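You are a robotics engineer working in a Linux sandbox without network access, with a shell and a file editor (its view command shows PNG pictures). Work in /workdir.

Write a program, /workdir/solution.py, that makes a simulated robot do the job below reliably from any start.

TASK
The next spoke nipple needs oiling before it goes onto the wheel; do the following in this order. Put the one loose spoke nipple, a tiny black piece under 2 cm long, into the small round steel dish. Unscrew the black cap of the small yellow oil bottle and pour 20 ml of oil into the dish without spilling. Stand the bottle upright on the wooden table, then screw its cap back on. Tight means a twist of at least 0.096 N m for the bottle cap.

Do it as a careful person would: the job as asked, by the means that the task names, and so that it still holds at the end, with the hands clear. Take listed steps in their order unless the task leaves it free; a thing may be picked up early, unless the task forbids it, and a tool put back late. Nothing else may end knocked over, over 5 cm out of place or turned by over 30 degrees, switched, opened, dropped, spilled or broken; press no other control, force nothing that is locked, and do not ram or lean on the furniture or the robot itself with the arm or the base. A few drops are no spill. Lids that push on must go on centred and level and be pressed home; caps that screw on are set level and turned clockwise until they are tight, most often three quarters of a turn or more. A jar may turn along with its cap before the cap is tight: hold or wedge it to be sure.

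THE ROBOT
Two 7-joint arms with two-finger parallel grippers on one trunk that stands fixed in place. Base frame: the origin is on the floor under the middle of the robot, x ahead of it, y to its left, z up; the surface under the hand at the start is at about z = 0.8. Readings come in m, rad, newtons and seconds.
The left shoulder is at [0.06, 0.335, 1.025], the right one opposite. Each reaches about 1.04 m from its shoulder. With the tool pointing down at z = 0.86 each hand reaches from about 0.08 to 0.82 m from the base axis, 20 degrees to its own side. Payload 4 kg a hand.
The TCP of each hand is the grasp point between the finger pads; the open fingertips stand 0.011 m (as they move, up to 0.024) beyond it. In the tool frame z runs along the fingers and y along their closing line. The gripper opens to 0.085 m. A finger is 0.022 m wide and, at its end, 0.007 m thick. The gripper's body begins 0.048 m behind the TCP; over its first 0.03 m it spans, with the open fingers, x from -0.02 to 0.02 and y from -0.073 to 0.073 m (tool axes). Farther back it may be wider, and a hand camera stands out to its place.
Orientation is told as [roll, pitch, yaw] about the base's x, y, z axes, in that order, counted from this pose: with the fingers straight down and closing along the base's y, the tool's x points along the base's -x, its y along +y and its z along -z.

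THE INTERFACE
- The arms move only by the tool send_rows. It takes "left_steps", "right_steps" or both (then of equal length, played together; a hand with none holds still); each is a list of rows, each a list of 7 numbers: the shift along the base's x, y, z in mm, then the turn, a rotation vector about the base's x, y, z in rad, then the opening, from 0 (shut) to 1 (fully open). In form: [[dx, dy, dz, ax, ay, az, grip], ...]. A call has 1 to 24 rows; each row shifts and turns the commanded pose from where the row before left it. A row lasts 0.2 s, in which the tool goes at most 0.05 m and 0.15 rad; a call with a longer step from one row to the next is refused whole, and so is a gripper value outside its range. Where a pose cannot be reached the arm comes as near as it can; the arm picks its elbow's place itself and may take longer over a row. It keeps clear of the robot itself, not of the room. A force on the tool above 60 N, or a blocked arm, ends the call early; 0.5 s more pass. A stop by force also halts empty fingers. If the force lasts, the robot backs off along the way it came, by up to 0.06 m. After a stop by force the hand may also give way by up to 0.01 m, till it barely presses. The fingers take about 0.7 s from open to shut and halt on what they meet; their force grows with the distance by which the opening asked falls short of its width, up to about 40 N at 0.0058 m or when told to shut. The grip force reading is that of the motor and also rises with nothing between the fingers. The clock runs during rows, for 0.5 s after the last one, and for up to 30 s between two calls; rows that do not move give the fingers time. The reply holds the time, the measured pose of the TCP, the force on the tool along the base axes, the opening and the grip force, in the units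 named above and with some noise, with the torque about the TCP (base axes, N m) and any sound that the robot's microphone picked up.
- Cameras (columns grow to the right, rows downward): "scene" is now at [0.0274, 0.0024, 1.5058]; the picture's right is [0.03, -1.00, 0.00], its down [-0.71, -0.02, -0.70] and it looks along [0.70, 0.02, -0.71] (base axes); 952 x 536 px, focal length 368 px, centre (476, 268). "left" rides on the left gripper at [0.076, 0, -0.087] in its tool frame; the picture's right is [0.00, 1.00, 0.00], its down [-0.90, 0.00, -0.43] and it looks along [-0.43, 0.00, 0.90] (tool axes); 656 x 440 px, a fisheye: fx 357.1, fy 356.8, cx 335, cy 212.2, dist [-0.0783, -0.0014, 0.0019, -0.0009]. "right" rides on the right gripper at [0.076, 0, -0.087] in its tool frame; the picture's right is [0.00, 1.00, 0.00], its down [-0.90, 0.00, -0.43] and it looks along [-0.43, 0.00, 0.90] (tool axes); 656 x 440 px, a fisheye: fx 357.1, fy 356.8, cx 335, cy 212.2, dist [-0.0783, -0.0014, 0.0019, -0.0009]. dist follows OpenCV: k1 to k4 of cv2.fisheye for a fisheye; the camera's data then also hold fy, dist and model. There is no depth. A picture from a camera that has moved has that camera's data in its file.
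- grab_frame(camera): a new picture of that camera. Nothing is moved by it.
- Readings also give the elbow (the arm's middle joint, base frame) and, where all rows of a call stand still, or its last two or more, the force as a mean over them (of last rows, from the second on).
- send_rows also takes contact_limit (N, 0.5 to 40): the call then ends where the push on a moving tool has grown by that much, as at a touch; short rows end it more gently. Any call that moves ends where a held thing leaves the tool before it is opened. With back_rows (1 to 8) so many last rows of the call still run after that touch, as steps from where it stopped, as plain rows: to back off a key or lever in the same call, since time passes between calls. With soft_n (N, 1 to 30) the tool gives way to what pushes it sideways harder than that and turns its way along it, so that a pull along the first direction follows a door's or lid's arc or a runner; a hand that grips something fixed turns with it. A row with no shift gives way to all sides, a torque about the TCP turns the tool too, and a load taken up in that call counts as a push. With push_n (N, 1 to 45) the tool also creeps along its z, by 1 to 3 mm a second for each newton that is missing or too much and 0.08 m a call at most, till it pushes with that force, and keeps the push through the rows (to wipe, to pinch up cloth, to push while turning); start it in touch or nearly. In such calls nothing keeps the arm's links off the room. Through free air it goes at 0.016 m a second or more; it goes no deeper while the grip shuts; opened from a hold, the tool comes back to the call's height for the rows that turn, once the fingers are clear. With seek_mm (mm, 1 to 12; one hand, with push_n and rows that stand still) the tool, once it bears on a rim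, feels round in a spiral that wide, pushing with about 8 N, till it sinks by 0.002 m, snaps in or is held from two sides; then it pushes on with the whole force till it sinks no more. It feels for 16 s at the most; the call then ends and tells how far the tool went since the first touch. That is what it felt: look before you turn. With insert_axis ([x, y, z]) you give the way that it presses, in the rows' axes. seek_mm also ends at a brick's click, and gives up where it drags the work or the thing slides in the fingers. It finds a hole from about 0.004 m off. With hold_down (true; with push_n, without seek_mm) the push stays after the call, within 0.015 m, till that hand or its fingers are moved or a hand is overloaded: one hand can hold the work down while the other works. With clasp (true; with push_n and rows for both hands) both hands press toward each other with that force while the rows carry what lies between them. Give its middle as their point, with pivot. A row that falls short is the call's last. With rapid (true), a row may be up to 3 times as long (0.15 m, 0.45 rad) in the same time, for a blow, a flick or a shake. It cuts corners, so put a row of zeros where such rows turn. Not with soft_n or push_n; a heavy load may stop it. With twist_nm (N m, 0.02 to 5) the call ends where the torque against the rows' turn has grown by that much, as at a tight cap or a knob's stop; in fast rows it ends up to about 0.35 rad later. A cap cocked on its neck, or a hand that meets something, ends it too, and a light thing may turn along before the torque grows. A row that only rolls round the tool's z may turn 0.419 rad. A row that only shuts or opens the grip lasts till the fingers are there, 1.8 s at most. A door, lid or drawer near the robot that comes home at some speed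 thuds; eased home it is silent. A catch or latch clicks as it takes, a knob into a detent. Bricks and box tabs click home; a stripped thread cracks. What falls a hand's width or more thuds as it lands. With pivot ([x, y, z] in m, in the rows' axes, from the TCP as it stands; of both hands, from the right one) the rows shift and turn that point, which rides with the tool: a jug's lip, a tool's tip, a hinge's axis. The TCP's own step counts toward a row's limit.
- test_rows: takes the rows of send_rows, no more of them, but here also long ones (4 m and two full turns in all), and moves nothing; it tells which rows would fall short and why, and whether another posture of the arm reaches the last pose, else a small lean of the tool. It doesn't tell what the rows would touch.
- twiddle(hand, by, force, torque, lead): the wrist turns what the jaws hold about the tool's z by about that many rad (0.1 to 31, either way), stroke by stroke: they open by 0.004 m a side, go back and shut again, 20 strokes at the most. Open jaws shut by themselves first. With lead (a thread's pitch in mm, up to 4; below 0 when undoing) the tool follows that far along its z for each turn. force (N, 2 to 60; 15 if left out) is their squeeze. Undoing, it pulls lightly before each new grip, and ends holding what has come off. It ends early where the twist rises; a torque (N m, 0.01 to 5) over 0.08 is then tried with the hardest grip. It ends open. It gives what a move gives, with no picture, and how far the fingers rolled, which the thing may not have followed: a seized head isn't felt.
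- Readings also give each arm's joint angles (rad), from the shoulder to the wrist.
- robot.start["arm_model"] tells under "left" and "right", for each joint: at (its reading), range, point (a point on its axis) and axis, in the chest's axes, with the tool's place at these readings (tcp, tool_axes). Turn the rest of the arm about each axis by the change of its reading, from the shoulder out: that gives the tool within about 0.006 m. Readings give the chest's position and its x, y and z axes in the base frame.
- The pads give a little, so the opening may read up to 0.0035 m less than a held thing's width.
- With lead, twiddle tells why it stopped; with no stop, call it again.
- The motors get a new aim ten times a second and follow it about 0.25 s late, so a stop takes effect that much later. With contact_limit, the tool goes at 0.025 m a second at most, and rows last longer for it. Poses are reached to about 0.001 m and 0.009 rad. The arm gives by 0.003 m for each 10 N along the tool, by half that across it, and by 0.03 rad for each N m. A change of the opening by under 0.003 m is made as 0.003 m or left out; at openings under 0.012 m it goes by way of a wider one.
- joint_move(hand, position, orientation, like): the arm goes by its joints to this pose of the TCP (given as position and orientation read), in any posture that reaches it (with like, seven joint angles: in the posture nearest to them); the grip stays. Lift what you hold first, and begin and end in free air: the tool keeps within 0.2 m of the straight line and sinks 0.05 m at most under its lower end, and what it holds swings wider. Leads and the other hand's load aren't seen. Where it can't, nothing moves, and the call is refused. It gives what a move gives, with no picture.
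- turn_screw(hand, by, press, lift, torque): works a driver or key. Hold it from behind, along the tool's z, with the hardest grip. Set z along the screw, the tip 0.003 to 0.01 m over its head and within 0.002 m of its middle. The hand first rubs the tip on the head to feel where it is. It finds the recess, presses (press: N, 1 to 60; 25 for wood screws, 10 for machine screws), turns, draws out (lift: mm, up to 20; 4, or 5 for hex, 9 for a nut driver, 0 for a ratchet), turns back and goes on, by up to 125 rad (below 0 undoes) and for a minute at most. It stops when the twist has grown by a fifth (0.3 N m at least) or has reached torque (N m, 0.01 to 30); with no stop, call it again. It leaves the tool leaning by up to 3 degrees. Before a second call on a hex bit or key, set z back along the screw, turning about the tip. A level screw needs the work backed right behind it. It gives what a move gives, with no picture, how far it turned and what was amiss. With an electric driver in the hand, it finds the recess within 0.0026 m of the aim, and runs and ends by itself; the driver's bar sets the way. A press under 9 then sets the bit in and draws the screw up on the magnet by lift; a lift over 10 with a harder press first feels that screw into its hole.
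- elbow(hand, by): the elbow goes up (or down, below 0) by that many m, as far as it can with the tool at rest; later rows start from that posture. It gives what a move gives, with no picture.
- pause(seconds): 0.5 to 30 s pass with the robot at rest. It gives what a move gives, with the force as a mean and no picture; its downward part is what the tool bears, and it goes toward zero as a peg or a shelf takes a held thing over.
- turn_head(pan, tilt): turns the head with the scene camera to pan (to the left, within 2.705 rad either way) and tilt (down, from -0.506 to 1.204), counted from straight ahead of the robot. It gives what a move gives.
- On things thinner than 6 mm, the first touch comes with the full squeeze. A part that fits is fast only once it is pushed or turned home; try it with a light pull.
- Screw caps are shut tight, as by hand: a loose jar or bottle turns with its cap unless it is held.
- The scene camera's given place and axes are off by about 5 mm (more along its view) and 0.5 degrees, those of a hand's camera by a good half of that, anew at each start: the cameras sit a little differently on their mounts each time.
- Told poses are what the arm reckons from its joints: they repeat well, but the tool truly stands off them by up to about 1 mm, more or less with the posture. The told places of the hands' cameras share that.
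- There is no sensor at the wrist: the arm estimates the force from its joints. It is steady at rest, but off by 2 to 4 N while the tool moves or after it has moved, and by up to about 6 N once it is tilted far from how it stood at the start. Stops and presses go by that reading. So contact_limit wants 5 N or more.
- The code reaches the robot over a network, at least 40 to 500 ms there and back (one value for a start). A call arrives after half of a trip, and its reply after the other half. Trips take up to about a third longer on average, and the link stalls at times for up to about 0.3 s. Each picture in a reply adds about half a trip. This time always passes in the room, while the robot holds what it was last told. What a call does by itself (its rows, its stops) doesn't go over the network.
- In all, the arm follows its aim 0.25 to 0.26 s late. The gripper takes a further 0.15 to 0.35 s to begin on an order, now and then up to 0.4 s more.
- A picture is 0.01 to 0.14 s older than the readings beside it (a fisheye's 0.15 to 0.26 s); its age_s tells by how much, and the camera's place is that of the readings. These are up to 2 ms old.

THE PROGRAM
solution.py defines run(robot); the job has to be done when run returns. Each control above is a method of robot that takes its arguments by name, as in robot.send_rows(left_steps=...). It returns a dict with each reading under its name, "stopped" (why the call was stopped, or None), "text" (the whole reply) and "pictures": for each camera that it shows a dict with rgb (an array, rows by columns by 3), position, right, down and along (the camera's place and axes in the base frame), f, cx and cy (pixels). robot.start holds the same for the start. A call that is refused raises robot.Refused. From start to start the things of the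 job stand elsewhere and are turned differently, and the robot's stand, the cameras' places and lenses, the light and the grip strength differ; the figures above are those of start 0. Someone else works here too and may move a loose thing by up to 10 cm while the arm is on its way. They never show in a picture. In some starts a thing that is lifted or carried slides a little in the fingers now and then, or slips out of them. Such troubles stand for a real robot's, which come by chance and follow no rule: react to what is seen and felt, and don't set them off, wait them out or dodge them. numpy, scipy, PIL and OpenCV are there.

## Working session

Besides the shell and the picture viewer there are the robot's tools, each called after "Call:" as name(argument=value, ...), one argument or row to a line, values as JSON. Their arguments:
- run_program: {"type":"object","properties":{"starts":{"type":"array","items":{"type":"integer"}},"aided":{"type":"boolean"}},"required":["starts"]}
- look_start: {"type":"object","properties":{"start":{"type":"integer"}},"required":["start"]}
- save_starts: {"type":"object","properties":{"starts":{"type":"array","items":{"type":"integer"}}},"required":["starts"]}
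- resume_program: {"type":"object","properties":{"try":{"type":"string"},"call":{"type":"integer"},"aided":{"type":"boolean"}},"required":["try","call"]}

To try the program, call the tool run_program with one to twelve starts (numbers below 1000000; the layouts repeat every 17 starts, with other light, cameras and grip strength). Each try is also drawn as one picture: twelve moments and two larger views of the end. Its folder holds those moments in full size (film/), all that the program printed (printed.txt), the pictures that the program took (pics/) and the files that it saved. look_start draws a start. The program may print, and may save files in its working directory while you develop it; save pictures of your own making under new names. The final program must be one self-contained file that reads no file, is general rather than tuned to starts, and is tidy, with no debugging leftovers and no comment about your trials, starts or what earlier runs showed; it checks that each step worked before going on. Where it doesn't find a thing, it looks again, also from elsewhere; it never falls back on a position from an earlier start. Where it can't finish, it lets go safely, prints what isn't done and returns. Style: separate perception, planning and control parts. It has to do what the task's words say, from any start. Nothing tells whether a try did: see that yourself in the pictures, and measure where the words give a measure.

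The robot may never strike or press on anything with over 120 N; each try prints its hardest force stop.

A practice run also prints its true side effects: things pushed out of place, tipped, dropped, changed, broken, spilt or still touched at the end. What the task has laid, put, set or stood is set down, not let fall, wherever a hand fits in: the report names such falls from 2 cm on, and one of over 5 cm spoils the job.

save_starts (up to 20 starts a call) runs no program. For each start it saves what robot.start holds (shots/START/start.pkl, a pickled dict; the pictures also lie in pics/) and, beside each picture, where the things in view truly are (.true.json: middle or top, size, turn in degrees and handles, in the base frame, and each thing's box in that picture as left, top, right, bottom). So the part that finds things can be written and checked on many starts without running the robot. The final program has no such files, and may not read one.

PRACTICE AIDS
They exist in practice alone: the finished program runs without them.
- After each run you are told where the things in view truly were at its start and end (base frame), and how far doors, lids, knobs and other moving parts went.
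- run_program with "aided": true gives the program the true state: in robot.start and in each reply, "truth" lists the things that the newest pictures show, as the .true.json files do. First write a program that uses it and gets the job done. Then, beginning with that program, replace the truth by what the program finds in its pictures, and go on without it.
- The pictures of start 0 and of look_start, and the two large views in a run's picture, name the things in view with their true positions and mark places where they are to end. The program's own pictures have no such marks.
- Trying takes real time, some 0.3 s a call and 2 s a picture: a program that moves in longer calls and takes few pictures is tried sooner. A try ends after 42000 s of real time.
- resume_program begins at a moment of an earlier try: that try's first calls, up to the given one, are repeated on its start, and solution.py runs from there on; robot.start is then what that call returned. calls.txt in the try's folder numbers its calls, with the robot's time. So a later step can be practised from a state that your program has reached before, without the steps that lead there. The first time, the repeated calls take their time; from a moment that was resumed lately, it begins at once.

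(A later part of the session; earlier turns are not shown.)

```bash
cd /workdir/dev; sed -n 1,330p src/e_job.py
```

```text
# ======================================================================================
# The job
# ======================================================================================

CLEAR_SCORE = {"nipple": 0.3, "dish": 0.45, "bottle": 0.6, "cap": 0.6}
OIL_WANTED = 20.0
FIRST_DOSE = 10.5
TIGHTENING = 0.2
THREAD_PITCH = 2.5
DRY_ROLL = np.radians(65)
GREATEST_ROLL = np.radians(140)


class Job:
    """The steps of the job. Each begins from what the hands hold and see, so it can be tried again."""

    def __init__(self, robot):
        self.rig = Rig(robot)
        self.left, self.right = Hand(self.rig, "left", 1.7 * BOTTLE_RADIUS), Hand(self.rig, "right", 0.0025)
        pictures = robot.start["pictures"]
        self.views = [hand.view(pictures[hand.name]) for hand in (self.left, self.right)]
        self.free = np.concatenate([bare_wood(view) for view in self.views])
        self.views.append(View(pictures["scene"]))
        self.places = {}
        self.nipple_lifted, self.capped = False, True
        self.bottle = self.cap = None
        self.spot = self.seated_cap_top = None
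        self.gauge, self.oil, self.roll = None, 0.0, DRY_ROLL

    # ---------------------------------------------------------------- finding things

    def see(self, thing, view, area=WORK_AREA, lone=True):
        if thing == "bottle":
            return see_bottle(view, area, self.capped)
        if thing == "dish":
            return see_dish(view, area)
        if thing == "cap":
            return see_cap(view, area)
        return see_nipple(view, area, lone)

    def likely_places(self, thing, hand):
        """Where a thing was last seen, then where it shows in new pictures from one lookout after another."""
        if thing in self.places:
            yield self.places[thing]
        for lookout in (None,) + LOOKOUTS[hand.name]:
            if lookout:
                hand.rise()
                hand.move(from_above(at_height(lookout, 1.06), hand=hand.name))
                self.views = [hand.look(), View(self.rig.picture("scene"))]
            elif thing in self.places:
                self.views = [self.left.look(), self.right.look(), View(self.rig.picture("scene"))]
            sightings = [s for view in self.views for s in self.see(thing, view) if within_reach(hand.name, s.place)]
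            for sighting in agree(sightings)[:2]:
                if sighting.score > 0.35:
                    yield sighting.place

    def roughly(self, thing, hand):
        """The best known place of a thing."""
        for place in self.likely_places(thing, hand):
            self.places[thing] = place
            return place
        raise Setback(f"the {thing} is nowhere to be seen")

    def locate(self, thing, hand, go_near):
        """Takes the hand to each likely place of a thing till its camera shows the thing clearly."""
        for place in self.likely_places(thing, hand):
            go_near(place)
            sighting = self.sight(thing, hand.look(), place)
            if sighting:
                return sighting
        raise Setback(f"the {thing} is nowhere to be seen")

    def sight(self, thing, view, near):
        """Notes and gives a clear sighting of a thing near a place, or None."""
        sightings = self.see(thing, view, around(near, 0.16))
        dbg("sight", thing, sightings[:2], truth(self.rig, thing)) #DBG
        if not sightings or sightings[0].score < CLEAR_SCORE[thing]:
            return None
        self.places[thing] = sightings[0].place
        return sightings[0]

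    def confirm(self, thing, view):
        """Sights a thing once more, where it was seen just before."""
        place = self.places[thing]
        sightings = self.see(thing, view, around(place, 0.07), lone=False)
        dbg("confirm", thing, sightings[:2], truth(self.rig, thing)) #DBG
        for sighting in sightings:
            if apart(sighting.place, place) < 0.012 and sighting.score > 0.6 * CLEAR_SCORE[thing]:
                self.places[thing] = sighting.place
                return sighting
        raise Setback(f"the {thing} is no longer where it was")

    def follow_dish(self, view):
        """The dish's rim, near where it was seen just before."""
        dish = fit_dish(view, self.places["dish"], slide=9)
        dbg("follow dish", dish) #DBG
        if dish.score < 0.3:
            raise Setback("the dish is no longer where it was")
        self.places["dish"] = dish.place
        return dish.place

    def park(self, hand):
        hand.rise()
        hand.move(parked(hand.name))

    def get_ready(self):
        """Brings both arms into the postures that leave their wrists most room."""
        for hand in (self.left, self.right):
            hand.rise(1.04)
            hand.take_posture(parked(hand.name), PARKED_JOINTS[hand.name])

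    def fly(self, pose, **options):
        """Takes the right hand to a pose, over the dish, and over the bottle if that stands near the way."""
        start, over = self.right.pose, []
        if apart(start.place, pose.place) > 0.012:
            near = apart_from_line(self.places["bottle"], start.place, pose.place) < 0.10
            height = CLEAR_HEIGHT if near else LOW_HEIGHT
            over = [raised(end, height - end.place[2]) for end in (start, pose) if end.place[2] < height - 0.005]
        self.right.move(*over, pose, **options)

    # ---------------------------------------------------------------- the nipple

    def put_nipple_in_dish(self):
        nipple, dish = self.roughly("nipple", self.right), self.roughly("dish", self.right)
        if min(apart([nipple, dish], self.roughly("bottle", self.left))) < 0.10:
            self.move_bottle_away_from(nipple, 0.10)
        if not self.right.holding:
            if self.nipple_lifted and self.nipple_lies_in_dish():
                return
            self.pick_up_nipple()
        self.lay_nipple_in_dish()
        if not self.nipple_lies_in_dish():
            raise Setback("the nipple is not in the dish")

    def pick_up_nipple(self):
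        hand = self.right
        nipple = self.locate("nipple", hand, lambda place: self.fly(from_above(at_height(place, CLEAR_HEIGHT))))
        for height in (0.05, 0.018):
            yaw = pinch_yaw(nipple, self.places["dish"])
            self.fly(tips_at(at_height(nipple.place, TABLE + height), yaw), opening=0.28)
            nipple = self.confirm("nipple", hand.look())
        hand.pinch(tips_at(at_height(nipple.place, TABLE), yaw), clearance=0.001)
        self.nipple_lifted = True
        hand.rise(LOW_HEIGHT, speed=0.1)

    def sight_dish(self):
        """The dish, from where the right hand's camera sees all of it past the fingers."""
        def go_near(place):
            self.fly(from_above(at_height(place, TABLE + 0.077) + [0.02, 0, 0]), speed=0.15)

        return self.locate("dish", self.right, go_near).place

    def lay_nipple_in_dish(self):
        hand = self.right
        dish = self.sight_dish()
        if apart(hand.pose.place, dish) > 0.04:
            dish = self.sight_dish()
        floor = tips_at(dish - 0.012 * UP)
        hand.move(raised(floor, 0.03), speed=0.1)
        dish = self.follow_dish(hand.look())
        if not hand.holding:
            raise Setback("the nipple has slipped out")
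        floor = tips_at(dish - 0.012 * UP)
        hand.move(raised(floor, 0.006), speed=0.08)
        if not hand.feel_down(floor.place[2] - 0.012, floor.place[2]):
            raise Setback("the fingers did not meet the dish's floor")
        hand.move(raised(hand.pose, 0.001))
        hand.grip(0.25)
        hand.rise(LOW_HEIGHT, speed=0.1)

    def nipple_lies_in_dish(self):
        self.right.opening = 1.0
        dish = self.sight_dish()
        return shows_nipple_in_dish(self.right.newest_view, dish)

    # ---------------------------------------------------------------- the bottle

    def let_go_of_bottle(self):
        """Opens the left hand and takes it back along its fingers and up."""
        hand = self.left
        if hand.opening < 1:
            hand.grip(1.0)
        if hand.pose.place[2] < TABLE + NECK_TOP + 0.015:
            hand.move(Pose(hand.pose.place - 0.07 * hand.pose.axes[:, 2], hand.pose.axes), speed=0.12)
        hand.rise()

    def take_bottle(self):
        hand, dish = self.left, self.places["dish"]

        def go_near(place):
            hand.move(from_the_side(place, side_yaw(place, dish)[0], back=0.12, up=0.08))

        self.let_go_of_bottle()
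        bottle = self.locate("bottle", hand, go_near)
        yaw = side_yaw(bottle.place, dish)[0]
        hand.move(from_the_side(bottle.place, yaw, back=0.12, up=0.08), from_the_side(bottle.place, yaw, back=0.06))
        bottle = self.confirm("bottle", hand.look())
        hand.move(from_the_side(bottle.place, yaw), speed=0.1)
        self.close_on_bottle(yaw)

    def close_on_bottle(self, yaw):
        """With the open fingers round the standing bottle: centres them on it and shuts them."""
        hand = self.left
        bottle = fit_standing_bottle(hand.look(), self.places["bottle"], self.capped, doubt=0.006)
        dbg("close on", bottle, truth(self.rig, "bottle")) #DBG
        if bottle.score < 0.5:
            raise Setback("the bottle is not between the fingers")
        grasp = from_the_side(bottle.place, yaw)
        if np.linalg.norm(grasp.place - hand.pose.place) > 0.0012:
            hand.settle(grasp)
        if abs(hand.grip(0.0) - 2 * BOTTLE_RADIUS) > 0.005:
            hand.grip(1.0)
            raise Setback("the fingers missed the bottle")
        view = hand.look()
        self.places["bottle"] = foot = fit_standing_bottle(view, bottle.place, self.capped).place
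        self.bottle = Held.standing(foot, hand.pose)
        if self.capped and self.seated_cap_top is None:
            self.seated_cap_top = measure_cap_top(view, foot)
            dbg("seated", self.seated_cap_top) #DBG

    def check_bottle(self):
        """Measures anew how the bottle sits in the left hand."""
        if not self.left.holding:
            raise Setback("the bottle has slipped out")
        held, score = fit_held_bottle(self.left.look(), self.left.pose, self.bottle, self.capped)
        dbg("held bottle", held.foot * 1000, held.axis, round(score, 2), truth_held(self.rig, self.left.pose, "bottle")) #DBG
        if score > 0.45:
            self.bottle = held

    def stand_bottle_at(self, spot):
        """Carries the bottle to a spot, sets it down, lets it stand free and takes hold of it again."""
        hand = self.left
        yaw = side_yaw(spot, self.places["dish"])[0]
        axes = facing(yaw, SIDE_LEAN)
        hand.move(upright(self.bottle, axes, at_height(spot, TABLE + 0.035)), speed=0.15, rate=0.5)
        self.check_bottle()
        down = upright(self.bottle, axes, at_height(spot, TABLE))
        hand.move(raised(down, 0.006), speed=0.1)
        if not hand.feel_down(down.place[2] - 0.012, down.place[2]):
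            raise Setback("the bottle did not meet the table")
        self.places["bottle"] = spot
        hand.grip(0.8)
        self.close_on_bottle(yaw)

    def bring_bottle_to_work_spot(self, keep_off=()):
        if not self.left.holding:
            self.take_bottle()
        foot, dish = self.bottle.in_base(self.left.pose)[0], self.places["dish"]
        self.spot = at_height(work_spot(foot, dish, self.free, [(dish, 0.10), *keep_off]), TABLE)
        dbg("spot", self.spot) #DBG
        if np.linalg.norm(self.spot - foot) > 0.003:
            self.left.rise(SIDE_GRIP_HEIGHT + 0.035, speed=0.1)
            self.stand_bottle_at(self.spot)

    def move_bottle_away_from(self, place, distance):
        """Makes room for the right hand to work low over the table."""
        self.park(self.right)
        self.bring_bottle_to_work_spot(keep_off=[(place, distance)])
        self.let_go_of_bottle()
        self.park(self.left)

    def stand_bottle(self):
        SAVE[0] = None #DBG
        if not self.left.holding:
            self.take_bottle()
        elif self.bottle.in_base(self.left.pose)[0][2] > TABLE + 0.002:
            self.stand_bottle_at(self.spot)

    # ---------------------------------------------------------------- the cap

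    def over_neck(self, height):
        """A pose of the right hand from which its camera sees the neck past the fingers."""
        return from_above(at_height(self.places["bottle"], TABLE + height) + [0.012, 0, 0])

    def sight_neck(self):
        """The bottle's foot as the right hand's camera sees it."""
        bottle = fit_standing_bottle(self.right.look(), self.places["bottle"], self.capped, doubt=0.004)
        dbg("neck", bottle, "left says", self.places["bottle"], truth(self.rig, "bottle")) #DBG
        return bottle.place if bottle.score > 0.45 else self.places["bottle"]

    def around_cap(self):
        """Puts the open right fingers round the cap on the bottle."""
        hand = self.right
        hand.rise()
        hand.move(self.over_neck(0.17), self.over_neck(0.14), opening=0.42)
        grasp = from_above(at_height(self.sight_neck(), TABLE + CAP_TOP + 0.009))
        hand.move(raised(grasp, 0.022), speed=0.1)
        hand.settle(grasp)

    def unscrew_cap(self):
        hand = self.right
        if not self.left.holding and apart(hand.pose.place, PARKED["right"]) > 0.02:
            self.park(hand)
        self.bring_bottle_to_work_spot()
        dbg_hook(self, "before") #DBG
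        self.around_cap()
        self.twist_cap_off()

    def twist_cap_off(self):
        hand = self.right
        for _ in range(3):
            hand.twiddle(-12, force=30, torque=0.6, lead=-THREAD_PITCH)
            if hand.holding:
                break
        else:
            raise Setback("the cap has not come off")
        self.cap, self.capped = CAP_IN_HAND, False
        hand.rise(speed=0.08)
        hand.unwind()
        self.capped = shows_cap_on_bottle(self.left.look(), self.places["bottle"])
        if self.capped:
            raise Setback("the cap is still on the bottle")

    def carry_cap(self, pose):
        hand = self.right
        hand.rise()
        *through, _ = past_the_dish(hand.pose.place, pose.place, self.places["dish"])
        hand.move(*(from_above(place) for place in through), pose)

    def cap_sits_well(self, view):
        """Measures anew how the cap sits in the right hand; tells whether it can be put on like this."""
        held, score = fit_held_cap(view, self.right.pose, self.cap)
        dbg("held cap", held.foot * 1000, held.axis, round(score, 2), truth_held(self.rig, self.right.pose, "cap")) #DBG
        if score > 0.5:
            self.cap = held
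        return score > 0.5 and np.linalg.norm(held.foot - CAP_IN_HAND.foot) < 0.0045 and held.axis[2] < -0.998

    def set_cap_on_neck(self):
        hand = self.right
        self.carry_cap(self.over_neck(0.17))
```

```bash
cd /workdir/dev; sed -n 330,600p src/e_job.py; cat build.py x2.py dbg.py tc2.py
```

```text
        self.carry_cap(self.over_neck(0.17))
        hand.move(self.over_neck(0.14))
        neck = at_height(self.sight_neck(), TABLE + NECK_TOP)
        if not self.cap_sits_well(hand.newest_view):
            self.put_cap_down()
            raise Setback("the cap has slid in the fingers")
        on_rim = upright(self.cap, hand.pose.axes, neck)
        hand.move(raised(on_rim, 0.008), speed=0.1)
        hand.settle(raised(on_rim, 0.003))
        dbg("above", truth(self.rig, "cap", True), truth(self.rig, "bottle")) #DBG
        rim = on_rim.place[2]
        hand.feel_down(rim - 0.014, rim)
        dbg("sunk", rim - hand.pose.place[2], truth(self.rig, "cap", True)) #DBG
        if hand.pose.place[2] > rim - 0.004:
            hand.send([[0] * 6] * 2, push_n=8, seek_mm=4)
            dbg("sought", rim - hand.pose.place[2], truth(self.rig, "cap", True)) #DBG
        if hand.pose.place[2] > rim - 0.004 and not hand.is_held_back():
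            raise Setback("the cap does not go over the neck")
        self.capped = True

    def tighten_cap(self):
        """Turns the cap clockwise; tells whether it has borne the tightening twist without giving."""
        for _ in range(5):
            rolled, why = self.right.twiddle(12, force=20, torque=TIGHTENING, lead=THREAD_PITCH)
            if "nothing" in why or (rolled < 0.25 and "twist" in why):
                break
        return rolled < 0.25 and "twist" in why

    def screw_cap_on(self):
        hand = self.right
        if not self.capped and not hand.holding:
            self.pick_up_cap()
        self.bring_bottle_to_work_spot()
        if self.capped:
            self.around_cap()
        else:
            self.set_cap_on_neck()
        tight = self.tighten_cap()
        hand.grip(0.42)
        hand.rise()
        hand.unwind()
        view, foot = self.left.look(), self.places["bottle"]
        self.capped = shows_cap_on_bottle(view, foot)
        if not (self.capped and tight):
            raise Setback("the cap has not got tight")
        proud = measure_cap_top(view, foot) - self.seated_cap_top
        dbg("proud", proud, truth(self.rig, "cap")) #DBG
        if proud > 0.0015:
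            self.around_cap()
            self.twist_cap_off()
            raise Setback("the cap has stuck before it was home")

    # ---------------------------------------------------------------- the cap on the table

    def put_cap_down(self):
        """Stands the cap on bare wood."""
        hand = self.right
        free = self.free[(apart(self.free, self.places["dish"]) > 0.11)
                         & (self.free[:, 1] < self.places["bottle"][1] - 0.18)]
        if not len(free):
            raise Setback("there is no free place for the cap")
        spot = free[np.argmin(apart(free, LOOKOUTS["right"][0]))]
        down = upright(self.cap, from_above(spot).axes, spot)
        self.carry_cap(raised(down, CLEAR_HEIGHT - down.place[2]))
        hand.move(raised(down, 0.014))
        hand.feel_down(down.place[2] - 0.01, down.place[2] + 0.01)
        hand.grip(0.42)
        self.places["cap"] = spot

    def pick_up_cap(self):
        """Finds the cap on the table, tips it over till it stands on its open end, and takes it."""
        hand = self.right
        self.let_go_of_bottle()
        self.park(self.left)
        self.places.setdefault("cap", hand.pose.place)
        cap = self.locate("cap", hand, lambda place: self.fly(from_above(at_height(place, CLEAR_HEIGHT)), opening=1.0))
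        if apart(cap.place, self.places["bottle"]) < 0.15:
            self.move_bottle_away_from(cap.place, 0.15)
        yaw = None
        for _ in range(5):
            self.fly(from_above(at_height(self.places["cap"], LOW_HEIGHT)), opening=0.42)
            cap = self.sight("cap", hand.look(), self.places["cap"])
            if cap is None or apart(cap.place, hand.pose.place) > 0.02:
                continue
            if shows_cap_upright(hand.newest_view, cap):
                hand.pinch(tips_at(at_height(cap.place, TABLE)), clearance=0.003)
                self.cap = Held.standing(at_height(cap.place, TABLE), hand.pose)
                del self.places["cap"]
                hand.rise(speed=0.1)
                return
            yaw = tipping_yaw(cap, yaw)
            self.tip_cap_over(*tipping_poses(cap, yaw))
        raise Setback("the cap does not stand upright")

    def tip_cap_over(self, first, second):
        hand = self.right
        hand.move(raised(first, 0.05))
        hand.pinch(first, clearance=0.002)
        hand.move(raised(first, 0.012), raised(second, 0.012), speed=0.1, rate=0.5)
        hand.feel_down(second.place[2] - 0.006, second.place[2] + 0.003)
        hand.grip(0.42)
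        hand.rise(LOW_HEIGHT, speed=0.1)

    # ---------------------------------------------------------------- the oil

    def stand_by(self, plan):
        """A pose of the right hand over its lookout that leaves the left hand all the room it needs."""
        place = at_height(plan.lookout.place, STAND_BY_HEIGHT)
        place[1] = min(place[1], self.spot[1] - 0.14, self.left.pose.place[1] - 0.10)
        return from_above(place, plan.yaw - np.pi / 2)

    def approach_dish(self, dish):
        """Brings the upright bottle beside the dish, and the right hand's camera to look into it."""
        plan = Pouring(dish)
        self.carry_cap(self.stand_by(plan))
        self.left.rise(SIDE_GRIP_HEIGHT + 0.04, speed=0.1)
        self.left.move(plan.beside(self.bottle), speed=0.12, rate=0.4)
        self.right.move(raised(plan.lookout, STAND_BY_HEIGHT - plan.lookout.place[2]), plan.lookout)

    def pour_oil(self):
        left, right = self.left, self.right
        SAVE[0] = self if WEIGH else None #DBG
        if not left.holding:
            self.take_bottle()
        plan = Pouring(self.locate("dish", right, self.approach_dish).place)
        if apart(right.pose.place, plan.lookout.place) > 0.01:
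            plan = Pouring(self.locate("dish", right, self.approach_dish).place)
        self.check_bottle()
        if self.oil < 0.1:
            self.gauge = Gauge(right.newest_view, plan.dish)
        left.move(plan.pose(self.bottle, np.radians(20)), speed=0.1, rate=0.4)
        try:
            self.meter_oil(plan)
        finally:
            if left.holding:
                self.tip(plan, np.radians(20), rate=0.7)
            right.move(raised(right.pose, STAND_BY_HEIGHT - right.pose.place[2]), self.stand_by(plan))

    def tip(self, plan, roll, rate):
        """Rolls the bottle about its lip, to this angle from upright."""
        now = -turn_between(facing(plan.yaw, SIDE_LEAN), self.left.pose.axes) @ self.left.pose.axes[:, 2]
        count = int(abs(roll - now) / (rate * ROW_TIME)) + 1
        self.left.follow([plan.pose(self.bottle, angle) for angle in np.linspace(now, roll, count + 1)[1:]])

    def look_into_dish(self, plan):
        """A new picture for the gauge, the dish's rim in it, and what may hide parts of the dish."""
        view = self.right.look()
        plan.dish = self.follow_dish(view)
        return view, plan.dish, bottle_and_fingers(self.left.pose, self.bottle)

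    def tip_further(self, plan, by, rate, seconds):
        if self.roll + by > GREATEST_ROLL:
            raise Setback("the bottle gives no more oil")
        self.roll += by
        self.tip(plan, self.roll, rate)
        if seconds:
            self.rig.call("pause", seconds=seconds)

    def oil_at_rest(self, plan):
        """Stops the flow, waits for the oil to calm and gauges it."""
        self.tip(plan, self.roll - np.radians(18), rate=0.4)
        dbg_held(self) #DBG
        for _ in range(4):
            self.rig.call("pause", seconds=3)
            sight = self.look_into_dish(plan)
            colour, level = self.gauge.by_colour(*sight), self.gauge.by_level(*sight)
            dbg("rest %.2f" % np.degrees(self.roll), "oil %.1f %.1f" % (colour, level), np.round(self.gauge.info, 3)) #DBG
            if level > colour - 4.5:
                break
        return (colour + np.clip(level, colour - 4.5, colour + 4.5)) / 2

    def meter_oil(self, plan):
        """Tips the bottle till most of the oil has run, then adds what is missing in small doses."""
        if dbg_dry(self, plan): return #DBG
        while self.oil < FIRST_DOSE:
            step, wait = (3, 0) if self.oil < 0.1 else (1, 0.8)
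            self.tip_further(plan, np.radians(step), rate=0.4, seconds=wait)
            self.oil = self.gauge.by_colour(*self.look_into_dish(plan))
            dbg("pour %.1f" % np.degrees(self.roll), "oil %.1f" % self.oil, np.round(self.gauge.info, 2)) #DBG
        self.rig.call("pause", seconds=2.5)
        self.oil = self.oil_at_rest(plan)
        while self.oil < OIL_WANTED - 0.35:
            self.tip_further(plan, further_roll(self.roll, OIL_WANTED - self.oil), rate=0.12, seconds=4)
            self.oil = self.oil_at_rest(plan)

    # ---------------------------------------------------------------- the whole

    def clear_hands(self):
        """Lets go of all that is held, on the table, and takes both hands away."""
        if self.left.holding:
            self.stand_bottle()
        if self.right.holding and not self.capped:
            self.put_cap_down()
        self.right.grip(0.42)
        self.right.rise()
        self.let_go_of_bottle()
        self.park(self.right)
        dbg_hook(self, "after") #DBG


def tried(step, attempts=5):
    """Does a step, again after each setback; tells whether it worked in the end."""
    for _ in range(attempts):
        try:
            dbg("STEP", step.__name__) #DBG
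            step()
            return True
        except Setback as setback:
            dbg("SETBACK", setback) #DBG
            print(f"Setback: {setback}.")
    return False


def run(robot):
    job = Job(robot)
    dbg_resume(job) #DBG
    steps = (("put the nipple into the dish", job.put_nipple_in_dish),
             ("unscrew the cap", job.unscrew_cap),
             ("pour the oil", job.pour_oil),
             ("stand the bottle on the table", job.stand_bottle),
             ("screw the cap back on", job.screw_cap_on))
    tried(job.get_ready, attempts=2)
    undone = []
    for name, step in steps:
        if (undone and job.capped) or not tried(step):
            undone.append(name)
    if not tried(job.clear_hands):
        undone.append("take the hands clear")
    print(f"Not done: {'; '.join(undone)}." if undone else f"Done, with about {job.oil:.0f} ml of oil in the dish.")
import sys,glob
src=''.join(open(f).read() for f in sorted(glob.glob('/workdir/dev/src/*.py')))
if sys.argv[1]=='final':
    src=''.join(l for l in src.splitlines(True) if '#DBG' not in l)
else:
    src+=open('/workdir/dev/dbg.py').read()+'\nDRY=0\nWEIGH=0\n'+''.join((open(a).read() if a.endswith('.py') else a)+'\n' for a in sys.argv[2:])
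compile(src,'s','exec')
open('/workdir/solution.py','w').write(src)
print(len(src.splitlines()),'lines')
def run(robot):
    job = Job(robot); job.get_ready()
    tried(job.put_nipple_in_dish); tried(job.unscrew_cap); r = job.right
    for k, (x, y, h) in enumerate([(0.45, -0.2, 0.12), (0.55, -0.15, 0.16), (0.40, -0.25, 0.09)]):
        r.rise(); r.move(from_above(np.array([x, y, TABLE + h])))
        r.opening = 0.27
        job.rig.call("send_rows", right_steps=[[0, -10, 0, 0, 0, 0, 0.0 if i < 1 else 0.27] for i in range(6)])
        dbg("DROPPED")
        if k < 2 and not tried(job.pick_up_cap, 2): return
    tried(job.screw_cap_on); tried(job.clear_hands)

# ---- development only
np.set_printoptions(precision=4, suppress=True, linewidth=220)
_T = {}
SAVE = [None]
_N = {"nipple": "spoke nipple", "dish": "nipple dish", "bottle": "oil bottle", "cap": "bottle cap"}
_S = {"t": 0, "n": 0}
def dbg(*a):
    def f(x):
        if isinstance(x, Sighting): return "<%.4f %.4f %.4f s%.2f h%s>" % (*x.place, x.score, "-" if x.heading is None else int(np.degrees(x.heading) % 180))
        if isinstance(x, list): return " ".join(f(q) for q in x)
        if isinstance(x, float): return "%.4f" % x
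        return str(x)
    with open("log.txt", "a") as out:
        print("[%3d %5.1f]" % (_S["n"], _S["t"]), *map(f, a), file=out)
def dbg_call(rig, control, arguments, reply):
    _S["n"] += 1
    _S["t"] = reply.get("t", _S["t"])
    for t in reply.get("truth") or []:
        _T[t["name"]] = t
    extra = [l for l in reply["text"].split("\n") if not l.startswith(("left_", "right_", "chest", "head", "t:", "right joints", "left joints")) and l.strip()]
    if control == "grab_frame" and SAVE[0]:
        import pickle
        pickle.dump((reply["pictures"][arguments["camera"]], {k: v for k, v in rig.readings.items() if k not in ("pictures", "truth", "text", "arm_model")}, SAVE[0].right.mount, SAVE[0].bottle and tuple(SAVE[0].bottle)), open("f%03d_%s.pkl" % (_S["n"], arguments["camera"]), "wb"))
    if control != "grab_frame" and (extra or reply.get("stopped")):
        h = "left" if "left_steps" in arguments or arguments.get("hand") == "left" else "right"
        dbg(control, h, np.array(reply[h + "_position"]), "w", reply[h + "_grip_width"], "q7", reply[h + "_joint angles"][6], " | ".join(extra)[:330].replace("the force on the tool changed by as much as was asked; the commanded pose now lies on the row's line, as far along as the tool got", "TOUCH"))
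def truth(rig, thing, full=False):
    t = _T.get(_N[thing])
    return "" if not t else "T %s tilt %s z %s" % (t["centre"], t["tilt"], t["foot_top_z"])
def truth_held(rig, tool, thing):
    t = _T.get(_N[thing])
    return "" if not t else "T centre %s tilt %s" % (((np.array(t["centre"]) - tool.place) @ tool.axes * 1000).round(1), t["tilt"])
def dbg_resume(job):
    pass
def dbg_dry(job, plan):
    if not DRY:
        return False
    job.tip(plan, np.radians(50), rate=0.4)
    job.gauge.by_colour(*job.look_into_dish(plan))
    job.check_bottle()
    if DRY == 2:
        job.tip(plan, np.radians(20), rate=0.7)
    return True
def dbg_hook(job, when):
    if WEIGH == 1:
        weigh(job, when)
def weigh(job, when):
    r, l = job.right, job.left
    if when == "after":
        r.move(from_above(at_height(job.places["dish"], TABLE + 0.085) + [0.05, 0, 0])); r.look(); dbg("top view")
    S = np.array([_T["lacing table"]["top"][0] - 0.16, _T["lacing table"]["top"][1] - 0.765, 1.0])
    Rw = facing(-1.2)
    if when == "before":
        l.grip(1.0)
    job.around_cap(); home = r.pose
    r.grip(0.0); r.move(raised(home, 0.11), speed=0.1)
    via = [Pose(np.array([0.48, -0.15, 1.02]), Rw), Pose(np.array([0.48, -0.6, 1.02]), Rw), Pose(S, Rw)]
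    r.move(*via)
    r.feel_down(0.96, 0.985); on = r.pose
    r.grip(0.6); job.rig.call("pause", seconds=2)
    r.move(Pose(S + [0, 0.03, 0.03], Rw), speed=0.1); v = r.look()
    from PIL import Image
    Image.fromarray(v.rgb.astype(np.uint8)).save("weight_%s.png" % when); dbg("weighed", when, on.place)
    if when == "before":
        r.move(raised(on, 0.03), on, speed=0.1); r.grip(0.0); r.move(via[2], speed=0.1); r.move(via[1], via[0], raised(home, 0.11)); r.move(raised(home, 0.008), speed=0.1)
        r.feel_down(home.place[2] - 0.01, home.place[2]); r.grip(0.42); r.rise()
        job.close_on_bottle(side_yaw(job.spot, job.places["dish"])[0])
def dbg_held(job):
    held, score = fit_held_bottle(job.left.look(), job.left.pose, job.bottle, False)
    dbg("tilted bottle", held.foot * 1000, held.axis, round(score, 2), truth_held(job.rig, job.left.pose, "bottle"))
import sys,glob
exec(open('src/a_head.py').read()+open('src/b_see.py').read())
import geo,time
np.set_printoptions(precision=3,suppress=True,linewidth=200)
L=[]
dbg=lambda *a:L.append(a)
for f in sys.argv[1:]:
    v=View(geo.load(f)); t=time.time(); L.clear(); S=see_cap(v)
    print(f[-30:],[(s.place[:2],round(s.score,2),None if s.heading is None else int(np.degrees(s.heading)%180)) for s in S[:2]],'%.1fs'%(time.time()-t))
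    if S:
        best=max((l[1] for l in L),key=max); u=shows_cap_upright(v,S[0]); print('    ',best,u,np.array(L[-1][1:]))
```

```bash
cd /workdir; ls runs | tail -5; for d in runs/020* runs/021*; do echo $d; ls $d $d/pics | tr '\n' ' ' | cut -c1-1500; echo; grep -n -E "sight cap|top |DROPPED|SETBACK" $d/log.txt | cut -c1-220; done
```

```text
019_start59
020_start40
020_start47
021_start40
021_start47
runs/020_start40
runs/020_start40: calls.txt film film.png log.txt pics printed.txt solution.py  runs/020_start40/pics: 000_left.json 000_left.png 000_right.json 000_right.png 000_scene.json 000_scene.png 005_right.json 005_right.png 008_right.json 008_right.png 010_right.json 010_right.png 021_right.json 021_right.png 024_right.json 024_right.png 033_right.json 033_right.png 038_left.json 038_left.png 041_left.json 041_left.png 043_left.json 043_left.png 046_left.json 046_left.png 049_left.json 049_left.png 055_left.json 055_left.png 058_left.json 058_left.png 061_right.json 061_right.png 068_left.json 068_left.png 079_right.json 079_right.png 081_right.json 081_right.png 083_right.json 083_right.png 084_scene.json 084_scene.png 086_right.json 086_right.png 088_right.json 088_right.png 091_right.json 091_right.png 093_right.json 093_right.png 095_right.json 095_right.png 097_right.json 097_right.png 101_right.json 101_right.png 103_right.json 103_right.png 105_right.json 105_right.png 107_right.json 107_right.png 109_right.json 109_right.png 112_right.json 112_right.png 

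27:[ 56 128.8] DROPPED
39:[ 62 142.8] sight cap <0.2784 -0.1050 0.8080 s0.35 h1> T [0.456, -0.354, 0.808] tilt 0 z [0.8, 0.816]
41:[ 64 145.8] sight cap <0.7094 0.3175 0.8080 s0.43 h123> T [0.456, -0.354, 0.808] tilt 0 z [0.8, 0.816]
51:[ 69 154.4] sight cap <0.4547 -0.3533 0.8080 s1.00 h-> T [0.456, -0.354, 0.808] tilt 0 z [0.8, 0.816]
55:[ 71 157.0] sight cap <0.5438 -0.2665 0.8080 s0.40 h35> <0.6077 -0.4862 0.8080 s0.27 h84> T [0.456, -0.354, 0.808] tilt 0 z [0.8, 0.816]
59:[ 73 159.0] sight cap <0.5450 -0.2656 0.8080 s0.38 h35> <0.6084 -0.4840 0.8080 s0.30 h3> T [0.456, -0.354, 0.808] tilt 0 z [0.8, 0.816]
64:[ 75 161.0] sight cap <0.5452 -0.2655 0.8080 s0.40 h34> <0.5351 -0.2497 0.8080 s0.30 h85> T [0.456, -0.354, 0.808] tilt 0 z [0.8, 0.816]
68:[ 77 163.0] sight cap <0.5429 -0.2666 0.8080 s0.38 h34> <0.6094 -0.4823 0.8080 s0.30 h28> T [0.456, -0.354, 0.808] tilt 0 z [0.8, 0.816]
72:[ 79 165.0] sight cap <0.5451 -0.2655 0.8080 s0.37 h34> <0.6125 -0.4831 0.8080 s0.30 h28> T [0.456, -0.354, 0.808] tilt 0 z [0.8, 0.816]
73:[ 79 165.0] SETBACK the cap does not stand upright
76:[ 82 168.8] sight cap <0.4542 -0.3539 0.8080 s1.00 h-> T [0.456, -0.354, 0.808] tilt 0 z [0.8, 0.816]
81:[ 84 171.5] sight cap <0.5422 -0.2689 0.8080 s0.38 h12> <0.6085 -0.4821 0.8080 s0.32 h26> T [0.456, -0.354, 0.808] tilt 0 z [0.8, 0.816]
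85:[ 86 173.5] sight cap <0.5437 -0.2668 0.8080 s0.40 h36> <0.6071 -0.4882 0.8080 s0.37 h135> T [0.456, -0.354, 0.808] tilt 0 z [0.8, 0.816]
90:[ 88 175.6] sight cap <0.5451 -0.2691 0.8080 s0.35 h12> <0.6092 -0.4867 0.8080 s0.33 h4> T [0.456, -0.354, 0.808] tilt 0 z [0.8, 0.816]
95:[ 90 177.6] sight cap <0.5446 -0.2664 0.8080 s0.38 h36> <0.6065 -0.4867 0.8080 s0.33 h134> T [0.456, -0.354, 0.808] tilt 0 z [0.8, 0.816]
99:[ 92 179.7] sight cap <0.5419 -0.2700 0.8080 s0.35 h13> <0.6084 -0.4834 0.8080 s0.32 h27> T [0.456, -0.354, 0.808] tilt 0 z [0.8, 0.816]
100:[ 92 179.7] SETBACK the cap does not stand upright
runs/020_start47
runs/020_start47: calls.txt film film.png log.txt pics printed.txt solution.py  runs/020_start47/pics: 000_left.json 000_left.png 000_right.json 000_right.png 000_scene.json 000_scene.png 006_right.json 006_right.png 008_right.json 008_right.png 010_right.json 010_right.png 021_right.json 021_right.png 024_right.json 024_right.png 032_right.json 032_right.png 038_left.json 038_left.png 040_left.json 040_left.png 042_left.json 042_left.png 045_left.json 045_left.png 048_left.json 048_left.png 053_left.json 053_left.png 056_left.json 056_left.png 058_right.json 058_right.png 066_left.json 066_left.png 076_right.json 076_right.png 079_right.json 079_right.png 081_right.json 081_right.png 082_scene.json 082_scene.png 084_right.json 084_right.png 086_right.json 086_right.png 088_right.json 088_right.png 091_right.json 091_right.png 093_right.json 093_right.png 095_right.json 095_right.png 098_right.json 098_right.png 100_right.json 100_right.png 103_right.json 103_right.png 105_right.json 105_right.png 107_right.json 107_right.png 109_right.json 109_right.png 

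27:[ 55 129.3] DROPPED
41:[ 61 142.5] sight cap <0.7945 0.0448 0.8080 s0.20 h149> T [0.453, -0.221, 0.808] tilt 0 z [0.8, 0.816]
43:[ 63 146.3] sight cap <0.3535 0.1880 0.8080 s0.33 h60> T [0.453, -0.221, 0.808] tilt 0 z [0.8, 0.816]
53:[ 68 153.6] sight cap <0.4525 -0.2219 0.8080 s1.00 h-> T [0.453, -0.221, 0.808] tilt 0 z [0.8, 0.816]
56:[ 70 156.1] sight cap <0.6061 -0.3559 0.8080 s0.35 h132> <0.4439 -0.2212 0.8080 s0.17 h83> T [0.453, -0.221, 0.808] tilt 0 z [0.8, 0.816]
59:[ 72 157.5] sight cap <0.6024 -0.3556 0.8080 s0.35 h133> <0.4464 -0.2204 0.8080 s0.23 h169> T [0.453, -0.221, 0.808] tilt 0 z [0.8, 0.816]
63:[ 74 158.9] sight cap <0.5412 -0.1383 0.8080 s0.37 h11> <0.6101 -0.3488 0.8080 s0.32 h144> T [0.453, -0.221, 0.808] tilt 0 z [0.8, 0.816]
67:[ 76 160.3] sight cap <0.5373 -0.1389 0.8080 s0.40 h85> <0.6056 -0.3568 0.8080 s0.40 h135> T [0.453, -0.221, 0.808] tilt 0 z [0.8, 0.816]
71:[ 78 161.7] sight cap <0.5414 -0.1395 0.8080 s0.35 h11> <0.6039 -0.3562 0.8080 s0.33 h135> T [0.453, -0.221, 0.808] tilt 0 z [0.8, 0.816]
72:[ 78 161.7] SETBACK the cap does not stand upright
75:[ 81 164.8] sight cap <0.4519 -0.2218 0.8080 s1.00 h-> T [0.453, -0.221, 0.808] tilt 0 z [0.8, 0.816]
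78:[ 83 167.2] sight cap <0.6031 -0.3563 0.8080 s0.42 h134> <0.4437 -0.2209 0.8080 s0.17 h94> T [0.453, -0.221, 0.808] tilt 0 z [0.8, 0.816]
82:[ 85 168.6] sight cap <0.5404 -0.1386 0.8080 s0.38 h9> <0.6092 -0.3508 0.8080 s0.32 h144> T [0.453, -0.221, 0.808] tilt 0 z [0.8, 0.816]
86:[ 87 170.0] sight cap <0.5395 -0.1380 0.8080 s0.38 h10> <0.6043 -0.3545 0.8080 s0.35 h134> T [0.453, -0.221, 0.808] tilt 0 z [0.8, 0.816]
89:[ 89 171.4] sight cap <0.6025 -0.3569 0.8080 s0.35 h134> <0.4426 -0.2258 0.8080 s0.25 h-> T [0.453, -0.221, 0.808] tilt 0 z [0.8, 0.816]
92:[ 91 172.8] sight cap <0.6045 -0.3564 0.8080 s0.40 h135> <0.4430 -0.2221 0.8080 s0.15 h92> T [0.453, -0.221, 0.808] tilt 0 z [0.8, 0.816]
93:[ 91 172.8] SETBACK the cap does not stand upright
runs/021_start40
runs/021_start40: calls.txt film film.png log.txt pics printed.txt solution.py  runs/021_start40/pics: 000_left.json 000_left.png 000_right.json 000_right.png 000_scene.json 000_scene.png 005_right.json 005_right.png 008_right.json 008_right.png 010_right.json 010_right.png 021_right.json 021_right.png 024_right.json 024_right.png 033_right.json 033_right.png 038_left.json 038_left.png 041_left.json 041_left.png 043_left.json 043_left.png 048_left.json 048_left.png 052_left.json 052_left.png 059_left.json 059_left.png 063_left.json 063_left.png 066_right.json 066_right.png 073_left.json 073_left.png 083_right.json 083_right.png 086_right.json 086_right.png 100_right.json 100_right.png 101_left.json 101_left.png 102_right.json 102_right.png 103_scene.json 103_scene.png 105_right.json 105_right.png 109_left.json 109_left.png 111_left.json 111_left.png 113_left.json 113_left.png 115_left.json 115_left.png 119_left.json 119_left.png 123_left.json 123_left.png 127_left.json 127_left.png 134_right.json 134_right.png 149_right.json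 149_right.png 164_right.json 164_right.png 179_right.json 179_right.png 190_right.json 190_right.png 191_left.json 191_left.png 192_right.json 192_right.png 193_scene.json 193_scene.png 195_right.json 195_right.png 197_right.json 197_right.png 199_right.json 199_right.png 200_scene.json 200_scene.png 202_right.json 202_right.png 204_right.json 204_right.png 206_right.json 206_right.png 207_scene.json 207_scene.png 209_right.json 209_right.png 211_right.js

29:[ 60 134.1] DROPPED
35:[ 66 145.2] sight cap <0.4486 -0.2237 0.8080 s1.00 h-> <0.5494 -0.1474 0.8079 s0.43 h0> T [0.45, -0.223, 0.808] tilt 0 z [0.8, 0.816]
40:[ 68 148.1] sight cap <0.4484 -0.2235 0.8086 s1.00 h-> <0.4723 -0.1914 0.8076 s0.35 h88> T [0.45, -0.223, 0.808] tilt 0 z [0.8, 0.816]
41:[ 68 148.1] top 9.592133 9.380812
44:[ 77 164.8] DROPPED
48:[ 80 167.7] sight cap <0.6485 -0.1023 0.8078 s0.45 h123> <0.6504 -0.3223 0.8078 s0.40 h-> T [0.584, -0.03, 0.809] tilt 90 z [0.797, 0.821]
65:[ 85 174.0] sight cap <0.5826 -0.0301 0.8080 s0.95 h88> <0.5095 0.0110 0.8079 s0.53 h146> T [0.584, -0.03, 0.809] tilt 90 z [0.797, 0.821]
77:[110 219.2] sight cap <0.5831 -0.0299 0.8081 s0.78 h87> <0.6690 0.0548 0.8072 s0.50 h-> T [0.584, -0.03, 0.809] tilt 90 z [0.797, 0.821]
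78:[110 219.2] top 8.150601 8.455803
85:[123 247.1] sight cap <0.5814 -0.0259 0.8080 s0.73 h-> <0.6155 -0.0709 0.8083 s0.38 h61> T [0.582, -0.026, 0.809] tilt 172 z [0.8, 0.819]
86:[123 247.1] top 1.5838947 8.812643
93:[136 275.0] sight cap <0.5815 -0.0152 0.8079 s0.82 h86> <0.6679 0.0583 0.8075 s0.52 h11> T [0.582, -0.015, 0.809] tilt 90 z [0.797, 0.821]
94:[136 275.0] top 9.266075 8.649961
101:[149 302.6] sight cap <0.5791 -0.0119 0.8084 s0.67 h-> <0.6692 0.0688 0.8070 s0.43 h-> T [0.58, -0.011, 0.809] tilt 8 z [0.8, 0.818]
102:[149 302.6] top 9.831217 9.148973
104:[156 318.5] DROPPED
109:[159 321.8] sight cap <0.3747 -0.3370 0.8080 s0.53 h-> <0.4989 -0.4219 0.8076 s0.42 h-> T [0.376, -0.337, 0.808] tilt 180 z [0.8, 0.816]
125:[164 327.4] sight cap <0.3750 -0.3372 0.8081 s0.57 h-> <0.4764 -0.4623 0.8078 s0.42 h0> T [0.376, -0.337, 0.808] tilt 180 z [0.8, 0.816]
130:[166 331.4] sight cap <0.5565 -0.1468 0.8076 s0.42 h-> <0.5534 0.0756 0.8083 s0.42 h179> T [0.376, -0.337, 0.808] tilt 180 z [0.8, 0.816]
143:[171 338.9] sight cap <0.3742 -0.3371 0.8082 s0.58 h-> <0.4775 -0.4633 0.8078 s0.42 h0> T [0.376, -0.337, 0.808] tilt 180 z [0.8, 0.816]
148:[173 343.6] sight cap <0.8081 -0.4772 0.8080 s0.47 h8> <0.8891 -0.5524 0.8079 s0.42 h179> T [0.376, -0.337, 0.808] tilt 180 z [0.8, 0.816]
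160:[178 354.3] sight cap <0.3750 -0.3369 0.8082 s0.67 h-> <0.4732 -0.4474 0.8076 s0.40 h-> T [0.376, -0.337, 0.808] tilt 180 z [0.8, 0.816]
165:[180 357.1] sight cap <0.3748 -0.3371 0.8083 s0.78 h-> <0.4001 -0.3029 0.8075 s0.42 h86> T [0.376, -0.337, 0.808] tilt 180 z [0.8, 0.816]
166:[180 357.1] top 1.5004985 9.570726
169:[183 369.4] SETBACK the right hand fell short of its place
174:[186 374.7] sight cap <0.3744 -0.3374 0.8082 s0.65 h-> <0.4742 -0.2284 0.8077 s0.45 h124> T [0.376, -0.337, 0.808] tilt 180 z [0.8, 0.816]
179:[188 377.5] sight cap <0.4086 -0.3784 0.8085 s0.47 h-> <0.3728 -0.3373 0.8080 s0.43 h-> T [0.376, -0.337, 0.808] tilt 180 z [0.8, 0.816]
184:[190 379.7] sight cap <0.4080 -0.3771 0.8082 s0.40 h75> <0.3725 -0.3372 0.8079 s0.38 h-> T [0.376, -0.337, 0.808] tilt 180 z [0.8, 0.816]
189:[192 381.8] sight cap <0.3724 -0.3372 0.8079 s0.50 h-> <0.4075 -0.2973 0.8082 s0.40 h119> T [0.376, -0.337, 0.808] tilt 180 z [0.8, 0.816]
194:[194 383.9] sight cap <0.4093 -0.3781 0.8086 s0.47 h-> <0.3729 -0.3372 0.8079 s0.43 h-> T [0.376, -0.337, 0.808] tilt 180 z [0.8, 0.816]
199:[196 386.0] sight cap <0.3749 -0.3375 0.8083 s0.67 h-> <0.4088 -0.3785 0.8085 s0.47 h-> T [0.376, -0.337, 0.808] tilt 180 z [0.8, 0.816]
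200:[196 386.0] top 1.6145058 9.674907
203:[199 393.6] SETBACK the right hand fell short of its place
208:[202 398.7] sight cap <0.3746 -0.3375 0.8082 s0.63 h-> <0.4733 -0.2267 0.8080 s0.42 h179> T [0.376, -0.337, 0.808] tilt 180 z [0.8, 0.816]
213:[204 401.6] sight cap <0.3989 -0.3703 0.8076 s0.40 h96> <0.3723 -0.3371 0.8081 s0.38 h-> T [0.376, -0.337, 0.808] tilt 180 z [0.8, 0.816]
218:[206 403.7] sight cap <0.3749 -0.3370 0.8083 s0.70 h-> <0.4081 -0.3780 0.8082 s0.40 h75> T [0.376, -0.337, 0.808] tilt 180 z [0.8, 0.816]
219:[206 403.7] top 0.881849 9.043423
222:[209 411.5] SETBACK the right hand fell short of its place
227:[212 416.7] sight cap <0.3748 -0.3375 0.8081 s0.47 h-> <0.4747 -0.2289 0.8077 s0.47 h123> T [0.376, -0.337, 0.808] tilt 180 z [0.8, 0.816]
244:[217 422.0] sight cap <0.3748 -0.3379 0.8082 s0.50 h-> <0.4752 -0.2423 0.8078 s0.43 h123> T [0.376, -0.337, 0.808] tilt 180 z [0.8, 0.816]
249:[219 425.1] sight cap <0.3759 -0.3391 0.8078 s0.63 h-> <0.5742 -0.2908 0.8078 s0.43 h119> T [0.376, -0.337, 0.808] tilt 180 z [0.8, 0.816]
254:[221 428.2] sight cap <0.3752 -0.3377 0.8083 s0.78 h-> <0.4118 -0.3806 0.8086 s0.42 h152> T [0.376, -0.337, 0.808] tilt 180 z [0.8, 0.816]
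255:[221 428.2] top 1.2539792 9.330156
258:[224 436.0] SETBACK the right hand fell short of its place
263:[227 441.4] sight cap <0.3749 -0.3373 0.8083 s0.65 h-> <0.4720 -0.4516 0.8077 s0.42 h0> T [0.376, -0.337, 0.808] tilt 180 z [0.8, 0.816]
268:[229 444.2] sight cap <0.3724 -0.3372 0.8080 s0.42 h-> <0.4080 -0.3783 0.8082 s0.42 h61> T [0.376, -0.337, 0.808] tilt 180 z [0.8, 0.816]
273:[231 446.4] sight cap <0.3749 -0.3372 0.8085 s0.73 h-> <0.4083 -0.3773 0.8082 s0.40 h76> T [0.376, -0.337, 0.808] tilt 180 z [0.8, 0.816]
274:[231 446.4] top 1.3475912 9.704702
277:[234 454.1] SETBACK the right hand fell short of its place
runs/021_start47
runs/021_start47: calls.txt film film.png log.txt pics printed.txt solution.py  runs/021_start47/pics: 000_left.json 000_left.png 000_right.json 000_right.png 000_scene.json 000_scene.png 006_right.json 006_right.png 008_right.json 008_right.png 010_right.json 010_right.png 019_right.json 019_right.png 021_right.json 021_right.png 030_right.json 030_right.png 035_left.json 035_left.png 038_left.json 038_left.png 040_left.json 040_left.png 042_left.json 042_left.png 046_left.json 046_left.png 051_left.json 051_left.png 053_left.json 053_left.png 056_right.json 056_right.png 065_left.json 065_left.png 075_right.json 075_right.png 078_right.json 078_right.png 092_right.json 092_right.png 094_right.json 094_right.png 105_right.json 105_right.png 108_right.json 108_right.png 116_left.json 116_left.png 118_left.json 118_left.png 120_left.json 120_left.png 126_left.json 126_left.png 129_right.json 129_right.png 142_left.json 142_left.png 

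26:[ 55 128.5] DROPPED
31:[ 61 138.6] sight cap <0.4496 -0.2218 0.8081 s1.00 h-> <0.5485 -0.1510 0.8078 s0.43 h0> T [0.45, -0.221, 0.808] tilt 0 z [0.8, 0.816]
36:[ 63 140.8] sight cap <0.4492 -0.2217 0.8087 s1.00 h-> <0.4854 -0.2627 0.8087 s0.53 h-> T [0.45, -0.221, 0.808] tilt 0 z [0.8, 0.816]
37:[ 63 140.8] top 10.525812 10.143014
40:[ 72 155.3] DROPPED
45:[ 75 157.6] sight cap <0.5494 -0.1813 0.8082 s1.00 h-> <0.6442 -0.0998 0.8079 s0.45 h87> T [0.549, -0.181, 0.808] tilt 0 z [0.8, 0.816]
50:[ 77 159.8] sight cap <0.5487 -0.1812 0.8086 s0.85 h-> <0.5741 -0.1480 0.8075 s0.38 h88> T [0.549, -0.181, 0.808] tilt 0 z [0.8, 0.816]
51:[ 77 159.8] top 11.222708 10.917334
53:[ 84 173.1] DROPPED
58:[ 87 175.5] sight cap <0.3998 -0.2669 0.8080 s1.00 h-> <0.4990 -0.2063 0.8077 s0.43 h122> T [0.4, -0.266, 0.808] tilt 0 z [0.8, 0.816]
63:[ 89 177.7] sight cap <0.3991 -0.2665 0.8084 s1.00 h-> <0.4341 -0.3082 0.8087 s0.53 h-> T [0.4, -0.266, 0.808] tilt 0 z [0.8, 0.816]
64:[ 89 177.7] top 10.811229 10.6194725
```

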